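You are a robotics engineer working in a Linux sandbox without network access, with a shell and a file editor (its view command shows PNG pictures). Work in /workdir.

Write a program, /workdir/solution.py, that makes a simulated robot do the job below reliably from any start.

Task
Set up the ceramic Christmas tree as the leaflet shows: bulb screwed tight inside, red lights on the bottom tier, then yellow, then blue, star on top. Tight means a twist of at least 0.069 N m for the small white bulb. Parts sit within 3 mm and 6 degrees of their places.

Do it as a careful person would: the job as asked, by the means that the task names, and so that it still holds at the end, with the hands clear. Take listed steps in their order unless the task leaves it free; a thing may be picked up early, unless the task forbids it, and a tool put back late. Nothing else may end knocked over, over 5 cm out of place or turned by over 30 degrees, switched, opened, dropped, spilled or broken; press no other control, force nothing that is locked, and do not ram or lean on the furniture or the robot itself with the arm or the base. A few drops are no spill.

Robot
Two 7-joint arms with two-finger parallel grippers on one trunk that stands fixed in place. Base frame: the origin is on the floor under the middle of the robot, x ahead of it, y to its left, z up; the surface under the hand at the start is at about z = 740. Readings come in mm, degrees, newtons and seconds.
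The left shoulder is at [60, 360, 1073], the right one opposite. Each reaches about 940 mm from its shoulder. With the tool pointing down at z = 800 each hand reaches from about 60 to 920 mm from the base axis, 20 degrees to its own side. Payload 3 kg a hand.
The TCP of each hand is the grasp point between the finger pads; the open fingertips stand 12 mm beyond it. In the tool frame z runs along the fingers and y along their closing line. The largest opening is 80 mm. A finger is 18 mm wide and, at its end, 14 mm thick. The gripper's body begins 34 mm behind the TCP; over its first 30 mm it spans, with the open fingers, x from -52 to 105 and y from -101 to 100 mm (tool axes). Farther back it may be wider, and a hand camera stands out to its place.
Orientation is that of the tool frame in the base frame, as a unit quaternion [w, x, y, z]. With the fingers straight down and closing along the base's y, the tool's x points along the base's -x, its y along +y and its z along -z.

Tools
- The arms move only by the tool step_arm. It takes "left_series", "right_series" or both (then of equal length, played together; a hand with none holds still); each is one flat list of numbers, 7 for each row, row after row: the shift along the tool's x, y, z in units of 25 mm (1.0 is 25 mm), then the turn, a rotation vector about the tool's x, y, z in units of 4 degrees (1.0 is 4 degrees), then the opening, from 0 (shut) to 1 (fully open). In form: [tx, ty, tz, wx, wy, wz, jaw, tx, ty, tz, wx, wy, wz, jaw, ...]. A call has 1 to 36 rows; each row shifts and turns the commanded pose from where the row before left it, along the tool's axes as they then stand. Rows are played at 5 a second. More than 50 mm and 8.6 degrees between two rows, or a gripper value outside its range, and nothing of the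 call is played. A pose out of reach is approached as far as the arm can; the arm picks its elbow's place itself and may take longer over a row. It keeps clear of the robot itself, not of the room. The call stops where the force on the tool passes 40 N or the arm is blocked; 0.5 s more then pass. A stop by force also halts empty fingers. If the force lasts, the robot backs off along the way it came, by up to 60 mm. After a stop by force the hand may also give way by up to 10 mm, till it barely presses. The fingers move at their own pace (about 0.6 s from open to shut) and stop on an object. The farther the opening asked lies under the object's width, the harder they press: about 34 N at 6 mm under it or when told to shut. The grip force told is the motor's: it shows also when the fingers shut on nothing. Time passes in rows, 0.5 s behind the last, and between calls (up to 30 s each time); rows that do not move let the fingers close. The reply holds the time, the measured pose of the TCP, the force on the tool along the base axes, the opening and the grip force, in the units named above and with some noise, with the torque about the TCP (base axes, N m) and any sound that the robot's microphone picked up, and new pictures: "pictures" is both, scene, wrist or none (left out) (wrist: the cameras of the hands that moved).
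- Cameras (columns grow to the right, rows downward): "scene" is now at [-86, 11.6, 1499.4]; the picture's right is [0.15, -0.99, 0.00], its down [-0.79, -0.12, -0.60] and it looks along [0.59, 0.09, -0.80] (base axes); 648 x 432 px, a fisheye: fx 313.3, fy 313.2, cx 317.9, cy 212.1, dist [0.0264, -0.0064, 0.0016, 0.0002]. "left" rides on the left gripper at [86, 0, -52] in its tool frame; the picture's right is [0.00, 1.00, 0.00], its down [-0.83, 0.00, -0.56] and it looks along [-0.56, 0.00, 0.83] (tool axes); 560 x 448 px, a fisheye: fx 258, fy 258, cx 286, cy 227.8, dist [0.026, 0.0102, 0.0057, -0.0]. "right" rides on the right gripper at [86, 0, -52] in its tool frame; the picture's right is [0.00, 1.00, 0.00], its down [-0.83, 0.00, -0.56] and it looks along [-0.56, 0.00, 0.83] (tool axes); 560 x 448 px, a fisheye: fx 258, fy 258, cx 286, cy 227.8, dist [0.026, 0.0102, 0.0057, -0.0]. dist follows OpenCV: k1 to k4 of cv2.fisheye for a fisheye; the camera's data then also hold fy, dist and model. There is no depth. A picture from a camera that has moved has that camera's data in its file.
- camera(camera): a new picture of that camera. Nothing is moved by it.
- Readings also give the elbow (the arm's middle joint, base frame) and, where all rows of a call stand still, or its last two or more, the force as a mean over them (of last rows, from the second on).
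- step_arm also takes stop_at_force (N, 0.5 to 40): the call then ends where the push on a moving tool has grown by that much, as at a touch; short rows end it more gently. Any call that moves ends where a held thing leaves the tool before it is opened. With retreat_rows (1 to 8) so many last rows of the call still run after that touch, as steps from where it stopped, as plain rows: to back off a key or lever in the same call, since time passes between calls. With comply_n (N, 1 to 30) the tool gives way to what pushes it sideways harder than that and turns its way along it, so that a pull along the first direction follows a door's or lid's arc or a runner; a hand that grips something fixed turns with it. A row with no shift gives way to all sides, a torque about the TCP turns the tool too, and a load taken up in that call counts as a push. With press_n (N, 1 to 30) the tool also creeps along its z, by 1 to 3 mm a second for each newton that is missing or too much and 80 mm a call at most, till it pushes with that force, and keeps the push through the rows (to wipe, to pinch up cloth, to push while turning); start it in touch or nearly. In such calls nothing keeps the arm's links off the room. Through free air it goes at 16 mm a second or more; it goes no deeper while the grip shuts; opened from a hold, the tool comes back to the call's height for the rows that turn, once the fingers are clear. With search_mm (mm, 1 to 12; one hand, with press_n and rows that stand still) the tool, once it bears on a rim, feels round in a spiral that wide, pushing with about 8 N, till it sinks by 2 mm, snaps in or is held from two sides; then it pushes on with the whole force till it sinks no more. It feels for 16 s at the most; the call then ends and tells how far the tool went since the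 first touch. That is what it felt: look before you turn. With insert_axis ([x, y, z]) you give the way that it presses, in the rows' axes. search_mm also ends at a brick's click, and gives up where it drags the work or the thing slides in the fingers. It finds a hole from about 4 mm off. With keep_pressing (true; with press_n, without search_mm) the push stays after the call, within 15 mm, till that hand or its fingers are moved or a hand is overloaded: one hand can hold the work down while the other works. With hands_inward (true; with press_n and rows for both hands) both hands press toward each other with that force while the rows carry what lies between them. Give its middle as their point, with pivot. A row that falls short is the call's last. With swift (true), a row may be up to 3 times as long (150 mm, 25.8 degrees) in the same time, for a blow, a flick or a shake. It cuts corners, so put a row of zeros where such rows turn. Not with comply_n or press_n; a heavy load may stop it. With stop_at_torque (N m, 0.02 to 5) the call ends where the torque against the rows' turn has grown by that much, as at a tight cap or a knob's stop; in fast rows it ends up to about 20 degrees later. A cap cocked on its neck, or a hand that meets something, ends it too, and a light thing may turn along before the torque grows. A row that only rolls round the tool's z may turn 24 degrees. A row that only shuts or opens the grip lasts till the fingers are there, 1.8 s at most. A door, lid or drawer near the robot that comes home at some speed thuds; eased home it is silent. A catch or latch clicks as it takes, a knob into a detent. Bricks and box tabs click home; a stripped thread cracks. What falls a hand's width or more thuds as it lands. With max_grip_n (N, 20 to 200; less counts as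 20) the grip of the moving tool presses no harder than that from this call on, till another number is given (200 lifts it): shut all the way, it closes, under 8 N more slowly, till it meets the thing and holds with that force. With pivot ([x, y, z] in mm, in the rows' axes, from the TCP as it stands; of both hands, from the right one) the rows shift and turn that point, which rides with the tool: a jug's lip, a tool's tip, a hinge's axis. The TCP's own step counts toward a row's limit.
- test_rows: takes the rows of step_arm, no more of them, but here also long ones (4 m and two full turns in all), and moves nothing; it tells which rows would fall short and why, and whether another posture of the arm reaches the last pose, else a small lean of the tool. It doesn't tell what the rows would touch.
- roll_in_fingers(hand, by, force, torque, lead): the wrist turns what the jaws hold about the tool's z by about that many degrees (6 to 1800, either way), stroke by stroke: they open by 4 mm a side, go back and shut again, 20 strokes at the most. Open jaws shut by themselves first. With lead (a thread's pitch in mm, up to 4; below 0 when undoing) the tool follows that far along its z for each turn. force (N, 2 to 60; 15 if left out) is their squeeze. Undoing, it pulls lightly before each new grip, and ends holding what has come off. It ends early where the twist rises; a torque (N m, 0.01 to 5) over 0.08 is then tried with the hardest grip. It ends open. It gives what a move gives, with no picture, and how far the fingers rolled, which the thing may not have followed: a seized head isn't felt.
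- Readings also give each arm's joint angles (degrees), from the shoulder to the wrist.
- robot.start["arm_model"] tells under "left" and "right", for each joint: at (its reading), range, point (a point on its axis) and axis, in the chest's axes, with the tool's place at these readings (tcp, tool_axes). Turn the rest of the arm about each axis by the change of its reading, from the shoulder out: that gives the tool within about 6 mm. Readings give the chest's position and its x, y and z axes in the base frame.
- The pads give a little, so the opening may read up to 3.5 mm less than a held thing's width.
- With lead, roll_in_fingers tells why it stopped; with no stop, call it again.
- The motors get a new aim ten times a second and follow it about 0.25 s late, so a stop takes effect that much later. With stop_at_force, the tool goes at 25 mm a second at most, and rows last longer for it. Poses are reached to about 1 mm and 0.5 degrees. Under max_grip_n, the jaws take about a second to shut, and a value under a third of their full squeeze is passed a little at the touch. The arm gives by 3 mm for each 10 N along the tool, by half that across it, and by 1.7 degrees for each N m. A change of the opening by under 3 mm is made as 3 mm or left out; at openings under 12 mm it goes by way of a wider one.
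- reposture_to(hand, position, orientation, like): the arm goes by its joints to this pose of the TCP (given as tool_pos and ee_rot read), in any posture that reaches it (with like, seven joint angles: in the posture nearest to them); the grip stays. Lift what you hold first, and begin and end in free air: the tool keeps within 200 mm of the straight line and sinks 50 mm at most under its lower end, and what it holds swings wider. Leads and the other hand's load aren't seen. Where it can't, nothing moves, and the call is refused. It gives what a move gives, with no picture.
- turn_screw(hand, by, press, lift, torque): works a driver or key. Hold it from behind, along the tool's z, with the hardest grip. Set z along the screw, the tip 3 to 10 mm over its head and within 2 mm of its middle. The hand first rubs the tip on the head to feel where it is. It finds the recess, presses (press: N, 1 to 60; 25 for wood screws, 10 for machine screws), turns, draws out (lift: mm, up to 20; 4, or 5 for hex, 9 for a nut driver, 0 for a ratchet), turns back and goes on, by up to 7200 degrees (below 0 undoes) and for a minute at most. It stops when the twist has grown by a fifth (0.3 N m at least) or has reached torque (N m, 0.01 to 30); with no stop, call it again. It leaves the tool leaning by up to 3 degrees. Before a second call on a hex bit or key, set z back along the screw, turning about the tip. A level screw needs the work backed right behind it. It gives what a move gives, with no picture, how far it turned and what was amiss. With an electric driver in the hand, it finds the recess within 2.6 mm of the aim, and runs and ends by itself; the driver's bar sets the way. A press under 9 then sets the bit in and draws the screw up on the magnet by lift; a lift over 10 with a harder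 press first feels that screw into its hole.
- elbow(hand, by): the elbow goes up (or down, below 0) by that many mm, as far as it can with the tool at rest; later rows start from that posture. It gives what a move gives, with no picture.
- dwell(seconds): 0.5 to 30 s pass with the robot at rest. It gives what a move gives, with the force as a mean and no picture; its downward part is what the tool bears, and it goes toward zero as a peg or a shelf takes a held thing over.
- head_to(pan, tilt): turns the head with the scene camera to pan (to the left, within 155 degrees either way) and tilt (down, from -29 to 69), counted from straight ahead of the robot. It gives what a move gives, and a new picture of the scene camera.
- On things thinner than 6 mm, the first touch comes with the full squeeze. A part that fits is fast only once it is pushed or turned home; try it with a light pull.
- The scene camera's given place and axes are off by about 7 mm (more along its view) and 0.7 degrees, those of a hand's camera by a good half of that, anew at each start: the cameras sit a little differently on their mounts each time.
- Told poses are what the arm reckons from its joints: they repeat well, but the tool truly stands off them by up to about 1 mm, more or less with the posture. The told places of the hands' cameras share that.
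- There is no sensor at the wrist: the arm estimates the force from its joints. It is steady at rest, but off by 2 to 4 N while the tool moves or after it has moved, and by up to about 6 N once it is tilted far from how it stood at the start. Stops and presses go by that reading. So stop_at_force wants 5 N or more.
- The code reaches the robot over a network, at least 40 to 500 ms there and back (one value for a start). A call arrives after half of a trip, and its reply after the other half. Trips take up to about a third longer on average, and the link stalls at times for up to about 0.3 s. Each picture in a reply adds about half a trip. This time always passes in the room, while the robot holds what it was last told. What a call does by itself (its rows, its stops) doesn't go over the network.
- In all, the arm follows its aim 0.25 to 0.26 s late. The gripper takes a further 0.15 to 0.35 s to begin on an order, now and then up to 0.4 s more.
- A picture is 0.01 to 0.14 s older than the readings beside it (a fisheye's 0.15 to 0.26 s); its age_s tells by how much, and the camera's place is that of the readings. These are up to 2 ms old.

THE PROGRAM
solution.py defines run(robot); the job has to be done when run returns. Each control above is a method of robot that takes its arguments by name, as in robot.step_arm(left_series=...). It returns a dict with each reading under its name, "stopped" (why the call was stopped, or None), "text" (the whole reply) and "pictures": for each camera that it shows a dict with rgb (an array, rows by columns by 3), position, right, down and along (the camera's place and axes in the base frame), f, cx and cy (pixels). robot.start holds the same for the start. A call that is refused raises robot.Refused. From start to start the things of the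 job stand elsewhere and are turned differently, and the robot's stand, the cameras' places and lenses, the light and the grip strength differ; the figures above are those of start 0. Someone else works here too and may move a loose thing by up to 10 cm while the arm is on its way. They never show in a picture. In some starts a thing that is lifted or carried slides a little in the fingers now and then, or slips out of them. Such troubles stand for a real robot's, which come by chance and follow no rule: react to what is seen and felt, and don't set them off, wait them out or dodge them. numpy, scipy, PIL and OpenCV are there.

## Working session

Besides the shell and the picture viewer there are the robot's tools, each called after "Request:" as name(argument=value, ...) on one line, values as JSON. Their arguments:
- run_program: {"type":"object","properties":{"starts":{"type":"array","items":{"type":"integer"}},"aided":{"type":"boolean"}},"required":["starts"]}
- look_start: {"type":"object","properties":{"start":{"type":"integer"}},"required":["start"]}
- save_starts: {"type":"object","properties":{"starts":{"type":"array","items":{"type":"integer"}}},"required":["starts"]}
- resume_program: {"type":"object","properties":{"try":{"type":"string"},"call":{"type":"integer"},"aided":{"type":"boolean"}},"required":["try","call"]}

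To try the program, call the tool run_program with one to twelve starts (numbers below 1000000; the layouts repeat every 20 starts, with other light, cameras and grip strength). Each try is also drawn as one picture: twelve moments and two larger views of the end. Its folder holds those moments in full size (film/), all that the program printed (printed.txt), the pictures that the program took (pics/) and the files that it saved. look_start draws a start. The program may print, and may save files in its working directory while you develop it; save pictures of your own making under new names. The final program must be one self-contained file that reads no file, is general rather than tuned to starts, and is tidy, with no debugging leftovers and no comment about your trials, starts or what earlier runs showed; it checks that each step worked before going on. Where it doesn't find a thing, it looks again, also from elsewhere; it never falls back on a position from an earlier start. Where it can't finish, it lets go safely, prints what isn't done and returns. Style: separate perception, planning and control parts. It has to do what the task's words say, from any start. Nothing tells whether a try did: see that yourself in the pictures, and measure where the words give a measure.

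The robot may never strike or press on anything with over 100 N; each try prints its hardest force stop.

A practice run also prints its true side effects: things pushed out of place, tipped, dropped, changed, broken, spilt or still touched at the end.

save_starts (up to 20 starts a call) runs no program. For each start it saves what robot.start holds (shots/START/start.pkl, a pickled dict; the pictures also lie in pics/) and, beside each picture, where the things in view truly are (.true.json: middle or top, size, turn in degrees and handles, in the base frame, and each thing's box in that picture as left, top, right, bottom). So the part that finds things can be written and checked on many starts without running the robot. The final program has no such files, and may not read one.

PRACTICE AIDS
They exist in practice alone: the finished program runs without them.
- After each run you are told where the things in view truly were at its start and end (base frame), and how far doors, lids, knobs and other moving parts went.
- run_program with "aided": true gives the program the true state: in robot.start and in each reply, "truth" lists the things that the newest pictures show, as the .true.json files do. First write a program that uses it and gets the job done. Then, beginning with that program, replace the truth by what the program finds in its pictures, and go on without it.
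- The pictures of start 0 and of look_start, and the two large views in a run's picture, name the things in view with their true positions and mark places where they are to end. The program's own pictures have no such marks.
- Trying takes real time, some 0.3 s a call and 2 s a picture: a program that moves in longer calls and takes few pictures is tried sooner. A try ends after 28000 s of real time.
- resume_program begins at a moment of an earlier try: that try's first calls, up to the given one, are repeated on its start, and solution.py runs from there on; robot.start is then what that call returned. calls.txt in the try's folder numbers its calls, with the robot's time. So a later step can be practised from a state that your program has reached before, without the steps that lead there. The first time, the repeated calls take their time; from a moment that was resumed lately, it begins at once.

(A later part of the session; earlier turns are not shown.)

View /workdir/dev/a.png

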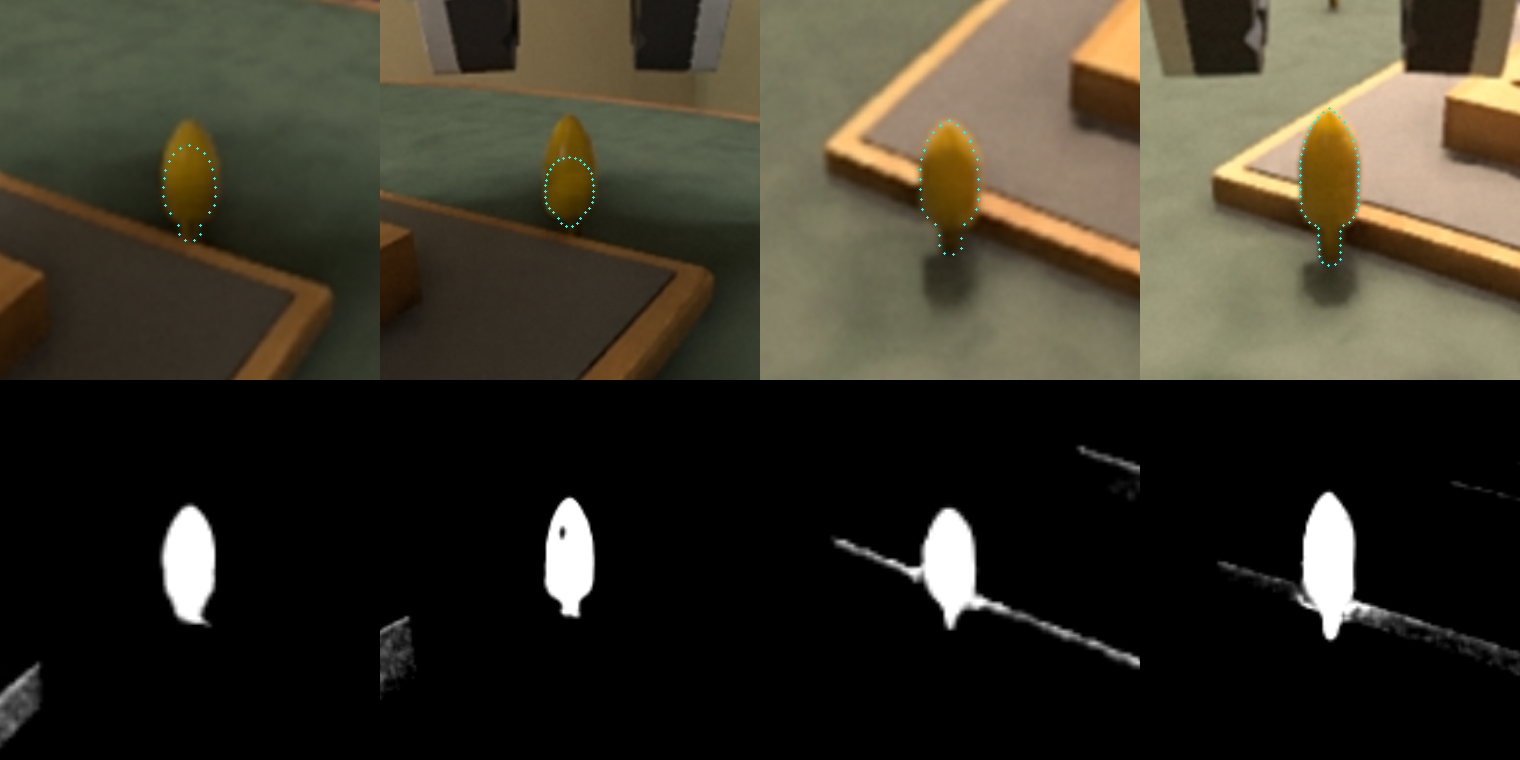

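```bash
cd /workdir/dev; wc -l src/*.py; cat build.sh; cat src/00_head.py src/10_geometry.py src/20_things.py
```

```text
   23 src/00_head.py
  204 src/10_geometry.py
  124 src/20_things.py
  245 src/30_perception.py
  414 src/32_finding.py
  199 src/40_planning.py
  266 src/42_grips.py
  158 src/50_control.py
  304 src/55_skills.py
  138 src/60_job.py
 2075 total
#!/bin/bash
# build.sh [final | extra files...]
cd /workdir/dev
cat src/*.py > core.py
if [ "$1" = final ]; then cp core.py ../solution.py; else cat core.py "$@" recorder.py > ../solution.py; fi
python3 -c "import ast;ast.parse(open('/workdir/solution.py').read())" && wc -l ../solution.py
"""Sets up the ceramic Christmas tree: bulb, tree, red, yellow and blue lights, star.

Lengths are in mm and angles in degrees. The file has five parts: geometry and the
shapes of the things, perception, planning, control, and the job that ties them together.
"""
import collections
import copy
import itertools

import cv2
import numpy as np
from scipy import ndimage
from scipy.spatial.transform import Rotation


class Setback(Exception):
    """A step did not work; it may be tried again after another look."""


class Refusal(Setback):
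    """The robot would not do a call, and nothing has moved."""


# ======================================================================================
# Geometry
# ======================================================================================

X, Y, Z = np.eye(3)


def unit(v):
    return v / (np.linalg.norm(v, axis=-1, keepdims=True) + 1e-12)


def turn(axis, angle=1.0):
    return Rotation.from_rotvec(np.asarray(axis, float) * angle, degrees=True).as_matrix()


def angle_between(a, b):
    return np.degrees(np.arccos(np.clip(unit(a) @ unit(b), -1, 1)))


def heading_of(v):
    return np.degrees(np.arctan2(v[1], v[0]))


def flat_distance(a, b):
    return np.hypot(a[0] - b[0], a[1] - b[1])


def ramp(values, low, high):
    return np.clip((values - low) / (high - low), 0, 1)


def grid(*axes):
    """All combinations of the values, one per row."""
    return np.stack(np.meshgrid(*axes, indexing="ij"), -1).reshape(-1, len(axes)).astype(float)


def ring(radius, height, count=20, first=0.0):
    a = np.radians(first + np.arange(count) * 360 / count)
    return np.stack([radius * np.cos(a), radius * np.sin(a), np.full(count, height)], 1)


class Pose:
    """A frame: its origin p and its axes, the columns of R."""

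    def __init__(self, p=(0, 0, 0), R=np.eye(3)):
        self.p, self.R = np.array(p, float), np.array(R, float)

    @classmethod
    def along(cls, p, axis):
        """The frame whose z is the axis and whose y is level."""
        axis = unit(axis)
        y = Y if axis[2] > 0.9999 else unit(np.cross(axis, Z))
        return cls(p, np.stack([np.cross(y, axis), y, axis], 1))

    @property
    def axis(self):
        return self.R[:, 2]

    @property
    def tilt(self):
        return angle_between(self.axis, Z)

    def __matmul__(self, other):
        return Pose(self.apply(other.p), self.R @ other.R)

    def inverse(self):
        return Pose(-self.R.T @ self.p, self.R.T)

    def apply(self, points):
        return np.asarray(points, float) @ self.R.T + self.p

    def local(self, points):
        return (np.asarray(points, float) - self.p) @ self.R

    def moved(self, shift):
        """Shifted along the base axes."""
        return Pose(self.p + shift, self.R)

    def stepped(self, shift=(0, 0, 0), rotation=(0, 0, 0)):
        """Shifted along and turned about its own axes."""
        return self @ Pose(shift, turn(rotation))

    def step_to(self, other):
        """The shift and the rotation vector, in its own axes, that lead to the other pose."""
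        rotation = Rotation.from_matrix(self.R.T @ other.R).as_rotvec(degrees=True)
        return self.local(other.p), rotation

    def path_to(self, other, shift_step, turn_step):
        """Evenly spaced poses up to and with the other one."""
        shift, rotation = self.step_to(other)
        count = 1 + int(max(np.linalg.norm(shift) / shift_step,
                            np.linalg.norm(rotation) / turn_step))
        return [self.stepped(shift * k / count, rotation * k / count) for k in range(1, count + 1)]


class Shape:
    """A solid with convex pieces (sets of points) and a distance(points)."""

    def hides(self, eye, points):
        """Which of the points lie behind it, as seen from the eye."""
        ways, left = unit(eye - points), np.linalg.norm(eye - points, axis=1)
        points, hidden = points.copy(), np.zeros(len(points), bool)
        while len(live := np.flatnonzero((left > 0) & ~hidden)):
            gaps = self.distance(points[live])
            hidden[live] = gaps < 0
            points[live] += np.maximum(gaps, 3)[:, None] * ways[live]
            left[live] -= np.maximum(gaps, 3)
        return hidden


class Block(Shape):
    """A box, between two corners."""

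    def __init__(self, low, high, frame=Pose()):
        self.low, self.high = np.minimum(low, high), np.maximum(low, high)
        self.frame = frame
        self.pieces = [frame.apply(grid(*zip(self.low, self.high)))]

    def distance(self, points):
        local = self.frame.local(points)
        outside = np.maximum(self.low - local, local - self.high)
        return np.linalg.norm(np.maximum(outside, 0), axis=-1) + np.minimum(outside.max(-1), 0)

    def hides(self, eye, points):
        eye = self.frame.local(eye)
        ways = self.frame.local(points) - eye + 1e-9
        low, high = (self.low - eye) / ways, (self.high - eye) / ways
        enters, leaves = np.minimum(low, high).max(-1), np.maximum(low, high).min(-1)
        return (enters < leaves) & (enters < 1) & (leaves > 0)

    def surface(self, spacing):
        points = grid(*[np.linspace(a, b, 2 + int((b - a) / spacing))
                        for a, b in zip(self.low, self.high)])
        return self.frame.apply(points[((points == self.low) | (points == self.high)).any(1)])


class Lathe(Shape):
    """A solid of revolution about z, made of convex sections of (radius, height) points."""

    BORDER = 30

    def __init__(self, *sections):
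        self.pieces = [np.vstack([ring(r, h, 20 if r < 15 else 40) for r, h in section])
                       for section in sections]
        radius, self.height = np.vstack(sections).max(0)
        self.cell = 0.2 if radius < 15 else 0.5
        size = np.array([self.height + 2 * self.BORDER, radius + self.BORDER]) / self.cell
        solid = np.zeros(size.astype(int), np.uint8)
        for section in sections:
            outline = np.array([(0, section[0][1]), *section, (0, section[-1][1])], float)
            cv2.fillPoly(solid, [np.int32(np.round((outline + (0, self.BORDER)) / self.cell))], 1)
        self.field = self.cell * (ndimage.distance_transform_edt(1 - solid)
                                  - ndimage.distance_transform_edt(solid))

    def distance(self, points):
        at = np.stack([points[..., 2] + self.BORDER, np.hypot(points[..., 0], points[..., 1])], -1)
        cell = np.clip(at / self.cell + 0.5, 0, np.array(self.field.shape) - 1).astype(int)
        within = self.field[cell[..., 0], cell[..., 1]]
        beyond = np.linalg.norm(at - cell * self.cell, axis=-1)
        return np.where(beyond > self.cell, np.hypot(within, beyond), within)


class Union(Shape):
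    """Several shapes as one; its outline may be given apart from them."""

    def __init__(self, shapes, pieces=None):
        self.shapes = shapes
        self.pieces = pieces or [piece for shape in shapes for piece in shape.pieces]

    def distance(self, points):
        return np.min([shape.distance(points) for shape in self.shapes], axis=0)


class Balls(Shape):
    def __init__(self, centres, radii):
        self.centres, self.radii = centres, radii
        self.pieces = [centres + radii[:, None], centres - radii[:, None]]

    def distance(self, points):
        gaps = np.linalg.norm(points[..., None, :] - self.centres, axis=-1) - self.radii
        return gaps.min(-1)


class Thing:
    """A shape that stands somewhere. A floor is a thing that others rest on."""

    def __init__(self, name, shape, pose, floor=False):
        self.name, self.shape, self.pose, self.floor = name, shape, pose, floor

    def points(self):
        return self.pose.apply(np.vstack(self.shape.pieces))

    @property
    def middle(self):
        corners = np.vstack(self.shape.pieces)
        return self.pose.apply((corners.min(0) + corners.max(0)) / 2)

    def distance(self, points):
        return self.shape.distance(self.pose.local(points))

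    def hides(self, eye, points):
        return self.shape.hides(self.pose.local(eye), self.pose.local(points))


# ======================================================================================
# The things of the job and the hand. A part's origin is the middle of its lower end.
# ======================================================================================

PEG = Lathe([(1.7, 0), (2.3, 0.8), (2.3, 11)],
            [(4.8, 11), (5.7, 13), (5.8, 19), (5.6, 23.5), (4.5, 28), (2.7, 31.5), (0.5, 34)])
BULB = Lathe([(2.9, 0), (5.6, 3), (5.6, 13)],
             [(7.3, 13), (9.7, 19), (10.5, 27), (10.1, 34), (7.6, 41), (4.6, 45), (2.2, 47)])
BASE = Lathe([(62.3, 6.6), (62.4, 9), (46, 24)], [(44, 24), (48.4, 33.4)], [(29, 33), (29, 42)],
             [(62, 0), (62, 6.6)])
TREE = Lathe([(86, 0), (88, 8), (60, 35)], [(60, 35), (68, 42), (38, 75)],
             [(38, 75), (45, 84), (21, 114)], [(21, 114), (27, 120), (12.5, 150)],
             [(12.5, 150), (17.5, 156), (7, 187)])
SOCKET = Lathe([(10.1, 34), (10.1, 37.5)])
HOLE = Balls(np.array([3 * Z]), np.array([8.0]))    # stands for all that hides a stem in its hole
STEM_LENGTH = 11
SOCKET_HEIGHT = 38          # the mouth of the lamp socket, over the base's foot
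BULB_ON_THREAD = 33         # the bulb's lower end before it is screwed in, over the base's foot
BULB_TIGHT = 25             # and afterwards
BULB_PITCH = 2.5
BULB_TORQUE = 0.1           # N m: well over what is asked, and too little to spin the base
TREE_SEAT = 34              # the tree's foot, over the base's foot
STAR_MIDDLE = 35


def star_shape():
    """A five-pointed star in the x-z plane, on a collar and a stem."""
    def corner(radius, angle, y):
        return (radius * np.sin(np.radians(angle)), y,
                STAR_MIDDLE + radius * np.cos(np.radians(angle)))

    arms = [np.array([corner(r, a + da, side * y) for side in (-1, 1)
                      for r, da, y in ((21, 0, 2.5), (9.5, -36, 2.5), (9.5, 36, 2.5), (0, 0, 5))])
            for a in range(0, 360, 72)]
    foot = Lathe([(1.9, 0), (2.3, 0.7), (2.3, 11)], [(5, 11), (5, 25)])
    return Union([foot, Block((-20, -5, 18), (20, 5, 56))], foot.pieces + arms)


STAR = star_shape()

# The mouths of the holes in the tree's frame. The star stands along the tree's x.
HOLES = np.vstack([ring(83.3, 15.4, 5, -90), ring(60.4, 57.4, 4, 45), ring(40.6, 97.4, 3, -90),
                   [(0, 0, 186.5)]])
HOLE_PARTS = ["red"] * 5 + ["yellow"] * 4 + ["blue"] * 3 + ["star"]
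COLOURS = ("red", "yellow", "blue")

# The tray's frame: the middle of its felt, with y along it and the racks toward -y.
TRAY_HEIGHT = 9
TRAY = Block((-130, -421, -TRAY_HEIGHT), (130, 421, 0))
RACKS = [Block((32, -280, 0), (58, -140, 15)), Block((-28, -330, 0), (-2, -140, 15)),
         Block((-88, -380, 0), (-62, -140, 15)), Block((30, -380, 0), (70, -340, 15)),
         Block((-90, 345, 0), (-50, 385, 17))]
TABLE_HEIGHT = 740          # roughly; the tray gives it exactly
TABLE_FRONT = 350           # how far the table surely extends from the tray's middle to the robot
REACH_X, REACH_Y = (200, 1050), (-720, 720)
TABLE = Block((-3000, -3000, -500), (3000, 3000, 0))

# The leaflet's frame: the middle of its lower edge, with x toward its back.
LEAFLET = Union([Block((0, -210, 0), (4, 210, 297), Pose((0, 0, 5), turn(Y, 30))),
                 Block((3, -210, 0), (270, 210, 8)), Block((90, -210, 0), (220, 210, 150))])

SHAPES = {"red": PEG, "yellow": PEG, "blue": PEG, "star": STAR, "bulb": BULB, "base": BASE,
          "tree": TREE, "tray": TRAY, "leaflet": LEAFLET}

# Small parts: the height of their bulk, and the colour and the widths of the blobs they make.
BULK = {"red": 20, "yellow": 20, "blue": 20, "star": 31, "bulb": 29}
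LYING_HEIGHTS = {"red": 5.8, "yellow": 5.8, "blue": 5.8, "star": 5, "bulb": 10.5}
FEATURES = {"red": "red", "yellow": "gold", "blue": "blue", "star": "gold", "bulb": "white"}
BLOB_WIDTHS = {"red": (6, 24), "yellow": (6, 24), "blue": (6, 24), "star": (12, 45),
               "bulb": (14, 36)}

# What shows of each thing: groups of pieces that may cover each other, each with its feature.
LOOKS = {"red": [[("red", piece) for piece in PEG.pieces]],
         "yellow": [[("gold", piece) for piece in PEG.pieces]],
         "blue": [[("blue", piece) for piece in PEG.pieces]],
         "star": [[("gold", piece) for piece in STAR.pieces]],
         "bulb": [[("tan", BULB.pieces[0]), ("white", BULB.pieces[1])]],
         "base": [[("bright", piece) for piece in BASE.pieces[:3]], [("dark", SOCKET.pieces[0])]],
         "tree": [[("green", piece) for piece in TREE.pieces]],
         "tray": [[("tan", block.pieces[0])] for block in (TRAY, *RACKS)],
         "leaflet": [[("bright", LEAFLET.pieces[0])]]}

DOWN = np.diag([-1.0, 1.0, -1.0])
FULLY_OPEN = 80
FINGERTIP = 12              # beyond the TCP
CAMERA_MOUNT = Pose((86, 0, -52), turn(Y, -34.3) @ turn(Z, 90))


def pointing(heading, lean=0.0):
    """Fingers down, the camera facing the heading; a positive lean lowers the camera."""
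    return turn(Z, heading) @ turn(Y, -lean) @ DOWN


def finger_blocks(opening):
    """The fingertips first, then their shanks, in the tool frame."""
    y = opening / 2
    return [Block((-x, side * (y + inner), low), (x, side * (y + outer), high))
            for x, inner, outer, low, high in ((9, 0, 14.5, -6, 12), (10, 6, 21, -14, -6),
                                               (10.5, 11, 27, -36, -14))
            for side in (-1, 1)]


# Edges of the hand that its camera sees: from, to, and the way toward the dark side. Those of a
# finger count their y from its pad's face.
FINGER_EDGES = [((8.7, 9.26, -4), (8.7, 9.26, 7), -Y), ((8.7, 14.38, -4), (8.7, 14.38, 7), Y),
                ((8.7, 11, 9.5), (8.7, 12.7, 9.5), Z), ((9.5, 16.93, -9), (9.5, 23.46, -19), Y),
                ((10.3, 25.28, -24), (10.3, 25.28, -29), Y), ((-8.1, 2, -6.1), (-8.1, 7, -6.1), X)]
BODY_EDGE = ((14.3, 4, -34.8), (14.3, 85, -34.8), Z)

HAND_BLOCKS = [Block((-22, -101, -50), (22, 101, -34)), Block((-32, -103, -103), (32, 103, -50)),
               Block((-52, -22, -82), (-30, 22, -44)), Block((27, -12, -100), (90, 12, -66)),
               Block((-16, -13, -26), (16, 17, 4), CAMERA_MOUNT),
               Block((-44, -44, -160), (44, 44, -103)), Block((-30, -90, -160), (30, 90, -105))]


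def seat(tree, hole):
    """The pose of a part that sits in the hole."""
    return tree.pose.stepped(HOLES[hole] - STEM_LENGTH * Z)


def hand_as_things(tool, opening, body=HAND_BLOCKS):
    return [Thing("hand", block, tool) for block in finger_blocks(opening) + body]
```

```bash
cd /workdir/dev; cat src/30_perception.py
```

```text
# ======================================================================================
# Perception
# ======================================================================================

def feature_map(rgb, name):
    """How much each pixel looks like the named feature; an edge of it is a step of about 1."""
    red, green, blue = np.log(cv2.GaussianBlur(np.float32(rgb), (0, 0), 0.6) + 8).transpose(2, 0, 1)
    warm, cold = red - green, blue - green
    if name == "red":
        return ramp(warm, 0.5, 1.1)
    if name == "blue":
        return ramp(cold, 0.25, 0.65)
    if name == "gold":
        return ramp(-cold, 0.75, 1.15) * ramp(warm, -0.1, 0.1) * ramp(-warm, -1.1, -0.8)
    if name == "green":
        return ramp(-warm, 0.15, 0.4) * ramp(-cold, 0.1, 0.3)
    if name == "tan":
        return ramp(-cold, 0.22, 0.42) * ramp(warm, 0.02, 0.12)
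    if name == "white":
        plain = ramp(cold, -0.35, -0.25) * ramp(-cold, -0.3, -0.15)
        ground = np.log(cv2.medianBlur(np.uint8(rgb[..., 2]), 61) + 8.0)
        return plain * ramp(blue - np.maximum(ground, np.median(blue)), 0.15, 0.4)
    if name == "pale":
        return ramp(blue - np.median(blue), 0.25, 0.55)
    if name in ("bright", "dark"):
        return np.exp(blue / 2) * (0.3 if name == "bright" else -0.3)
    if name == "colour":
        return np.stack([red, green, blue], -1)
    if name in ("hole", "near hole"):
        spots = dark_spots(np.exp(np.minimum(red, green))) / 15
        return spots if name == "hole" else cv2.dilate(spots, np.ones((5, 5)))
    raise KeyError(name)


def dark_spots(image):
    """The least curvature of the brightness, at the scale where it is greatest."""
    answers = []
    for scale in (1.0, 1.5, 2.2, 3.2):
        smooth = cv2.GaussianBlur(image, (0, 0), scale)
        xx, xy, yy = (cv2.Sobel(smooth, -1, 2 - k, k) / 4 for k in range(3))
        answers.append(((xx + yy) / 2 - np.hypot((xx - yy) / 2, xy)) * scale ** 2)
    return np.max(answers, 0)


class View:
    """A picture of a hand's fisheye camera, with the pose it was taken from."""

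    IMAGE_CIRCLE = 275

    def __init__(self, picture, tool, mount, opening):
        self.rgb, self.tool, self.opening = np.asarray(picture["rgb"]), tool, opening
        self.camera = tool @ mount
        self.focus = np.array([picture["f"], picture["fy"]])
        self.centre = np.array([picture["cx"], picture["cy"]])
        self.lens = [*np.asarray(picture["dist"])[::-1], 1]
        self.screens = hand_as_things(tool, opening, HAND_BLOCKS[:1])
        self.maps = {}

    def project(self, points):
        local = self.camera.local(points)
        off_axis = np.hypot(local[..., 0], local[..., 1]) + 1e-9
        angle = np.arctan2(off_axis, local[..., 2])
        scale = angle * np.polyval(self.lens, angle ** 2) / off_axis
        return local[..., :2] * scale[..., None] * self.focus + self.centre

    def rays(self, pixels):
        flat = (np.asarray(pixels, float) - self.centre) / self.focus
        angle = bent = np.linalg.norm(flat, axis=-1, keepdims=True) + 1e-9
        for _ in range(6):
            angle = bent / np.polyval(self.lens, angle ** 2)
        return np.concatenate([flat / bent * np.sin(angle), np.cos(angle)], -1) @ self.camera.R.T

    def sees(self, points, others=()):
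        """Which points are in the picture, and hidden neither by a hand nor by the other things."""
        pixels = self.project(points)
        seen = ((pixels > 3) & (pixels < np.subtract(self.rgb.shape[1::-1], 4))).all(-1)
        seen &= np.linalg.norm(pixels - self.centre, axis=-1) < self.IMAGE_CIRCLE
        for thing in (*self.screens, *others):
            seen[seen] = ~thing.hides(self.camera.p, points[seen])
        return seen

    def map(self, feature):
        if feature not in self.maps:
            self.maps[feature] = feature_map(self.rgb, feature)
        return self.maps[feature]

    def sample(self, feature, pixels):
        layers = np.moveaxis(np.atleast_3d(self.map(feature)), 2, 0)
        values = [ndimage.map_coordinates(layer, [pixels[..., 1], pixels[..., 0]], order=1)
                  for layer in layers]
        return np.array(values) if len(values) > 1 else values[0]

    def normals(self, points, along):
        """Unit vectors in the picture, across the lines through the points."""
        tangents = unit(self.project(points + 0.05 * unit(along)) - self.project(points))
        return tangents[:, ::-1] * (1, -1)

    def trace(self, feature, points, normals, reach):
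        """Where, along the normals, the feature ends, and how sharply it does (0 to 1)."""
        pixels, offsets = self.project(points), np.arange(-reach - 2, reach + 2.1, 0.5)
        profiles = self.sample("colour" if feature == "white" else feature,
                               pixels[:, None] + offsets[:, None] * normals[:, None])
        fall = -6 * ndimage.gaussian_filter1d(profiles, 1.5, axis=-1, order=1)
        if feature == "white":      # any change will do: white glass is dark in the hand's shadow
            change = np.linalg.norm(fall, axis=0) + 3 * np.linalg.norm(fall - fall.mean(0), axis=0)
            fall = np.sqrt(0.01 + change) - 0.1
        best = 4 + (fall * (1 - 0.5 * (offsets / (reach + 2)) ** 2))[:, 4:-4].argmax(1)
        before, at, after = (fall[np.arange(len(best)), best + k] for k in (-1, 0, 1))
        nudge = np.clip((after - before) / np.maximum(4 * at - 2 * (before + after), 1e-6), -1, 1)
        return pixels + (offsets[best] + nudge / 2)[:, None] * normals, ramp(at, 0.15, 0.6)


def vote(views, feature, points, others=()):
    """How much of the feature the views show at the points, and how many of them see each."""
    seen = np.array([view.sees(points, others) for view in views])
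    values = np.array([view.sample(feature, view.project(points)) for view in views])
    return (values * seen).sum(0) / np.maximum(seen.sum(0), 1), seen.sum(0)


# ---- Fitting models to edges

def silhouette(view, pose, pieces):
    """For each convex piece, points on its outline that no other one covers, with their normals."""
    pieces = [pose.apply(piece) for piece in pieces]
    eye = Pose.along(view.camera.p, np.vstack(pieces).mean(0) - view.camera.p)

    def flatten(points):
        local = eye.local(points)
        return local[:, :2] / np.maximum(local[:, 2:], 1)

    loops = [piece[cv2.convexHull(np.float32(flatten(piece)), returnPoints=False).ravel()]
             for piece in pieces]
    outlines = []
    for loop in loops:
        sides = np.roll(loop, -1, 0) - loop
        lengths = np.linalg.norm(view.project(loop + sides) - view.project(loop), axis=1)
        marks = np.linspace(0, lengths.sum(), int(np.clip(lengths.sum() / 2.5, 12, 120)), False)
        position = np.interp(marks + 1e-3, np.r_[0, lengths.cumsum()], np.arange(len(loop) + 1))
        side = np.minimum(position.astype(int), len(loop) - 1)
        points = loop[side] + (position - side)[:, None] * sides[side]
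        free = np.ones(len(points), bool)
        for other in (flatten(other) for other in loops if other is not loop):
            outward = unit(np.roll(other, -1, 0) - other)[:, ::-1] * (1, -1)
            outside = np.einsum("nkd,kd->nk", flatten(points)[:, None] - other, outward).max(1)
            free &= outside > 0.7 / view.focus[0]
        outlines.append((points[free], view.normals(points[free], sides[side[free]])))
    return outlines


def edges_of(name, others=()):
    """The function that lists a thing's edges in a view: feature, points and outward normals."""
    def edges(view, pose):
        for group in LOOKS[name]:
            features, pieces = zip(*group)
            for feature, (points, normals) in zip(features, silhouette(view, pose, pieces)):
                seen = view.sees(points, others)
                yield feature, points[seen], normals[seen]
    return edges


def solve(misfit, start, spread):
    """The parameters that make the misfits small, and stray from zero by about their spread."""
    x, nudges = start / spread, 1e-3 * np.eye(len(spread))
    for _ in range(2):
        errors, *nudged = (np.concatenate(misfit((x + d) * spread)) for d in (0, *nudges))
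        slopes, step = (np.transpose(nudged) - errors[:, None]) / 1e-3, np.zeros(len(x))
        for _ in range(5):
            weighted = slopes.T / np.sqrt(1 + (errors + slopes @ step) ** 2)
            step = -np.linalg.solve(weighted @ slopes + np.eye(len(x)), weighted @ errors + x)
        x = x + step
    return x * spread


def fit_edges(views, edges, place, spread, reaches=(5, 3, 2)):
    """Moves a model, set by place(parameters, view), till its edges lie on those in the views.

    Gives the parameters and the share of its edges that the views bear out. One more
    parameter takes up the blur that makes all outlines a little wider or narrower.
    """
    def misfit(x):
        poses = {view: place(x[:-1], view) for view in views}
        return [(((view.project(poses[view].apply(points)) - found) * normals).sum(1) + x[-1])
                * sharpness * 2 for view, points, found, normals, sharpness in traces]

    x, spread = np.zeros(len(spread) + 1), np.array([*spread, 0.4])
    for reach in reaches:
        traces = []
        for view in views:
            pose = place(x[:-1], view)
            for feature, points, normals in edges(view, pose):
                found, sharpness = view.trace(feature, points, normals, reach)
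                traces.append((view, pose.local(points), found, normals, sharpness))
        count = sum(len(trace[1]) for trace in traces)
        if count < 8:
            return x[:-1], 0.0
        # Neighbouring points err together: an outline counts as a few measurements only.
        x = solve(misfit, x, spread * min(1, np.sqrt(4 * len(traces) / count)))
    sharpness = np.concatenate([trace[-1] for trace in traces])
    return x[:-1], np.mean((sharpness > 0.3) & (abs(np.concatenate(misfit(x))) < 2.5 * sharpness))


def adjusted(pose, x, pivot):
    """The pose, shifted by x[:3] and turned by x[3:6] about the pivot, in the outer frame's axes."""
    rotation = turn(x[3:6])
    return Pose(pivot + x[:3] + rotation @ (pose.p - pivot), rotation @ pose.R)


def reaches_for(views, point, errors):
    """How many pixels to search, for errors of so many mm at the point."""
    scale = max(view.focus[0] / np.linalg.norm(view.camera.p - point) for view in views)
    return [max(2, round(2 * error * scale) / 2) for error in errors]


def fit_thing(views, thing, spread, reaches=(5, 3, 2), others=()):
    """The thing's pose as the views show it, and how well they bear it out."""
    middle = thing.middle
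    x, quality = fit_edges(views, edges_of(thing.name, others),
                           lambda x, view: adjusted(thing.pose, x, middle), spread, reaches)
    return adjusted(thing.pose, x, middle), quality


def fit_mount(views):
    """Where the camera sits on the hand, from views of its fingers at several openings."""
    def edges(view, pose):
        lines = [(*edge, view.opening / 2, 5) for edge in FINGER_EDGES] + [(*BODY_EDGE, 0, 4)]
        for (first, last, dark, shift, count), mirror in itertools.product(lines, (1, -1)):
            flip = np.array([1, mirror, 1])
            points = pose.apply((np.linspace(first, last, count) + shift * Y) * flip)
            normals = view.normals(points, points[-1] - points[0])
            darker = view.project(points + 0.1 * pose.R @ (dark * flip)) - view.project(points)
            yield "bright", points, normals * np.sign((darker * normals).sum(1, keepdims=True))

    def mount(x):
        return CAMERA_MOUNT.stepped(x[:3], x[3:])

    def attempt(rough):
        x, quality = fit_edges(
            views, edges, lambda x, view: view.camera @ mount(rough + x).inverse(),
            (3, 3, 5, 0.3, 0.3, 0.3), (12, 7, 4, 2, 2))
        return mount(rough + x), quality

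    return max((attempt(np.array([dx, dy, 0, 0, 0, 0]))
                for dx, dy in ((0, 0), (4, 0), (-4, 0), (0, 4), (0, -4))), key=lambda fit: fit[1])
```

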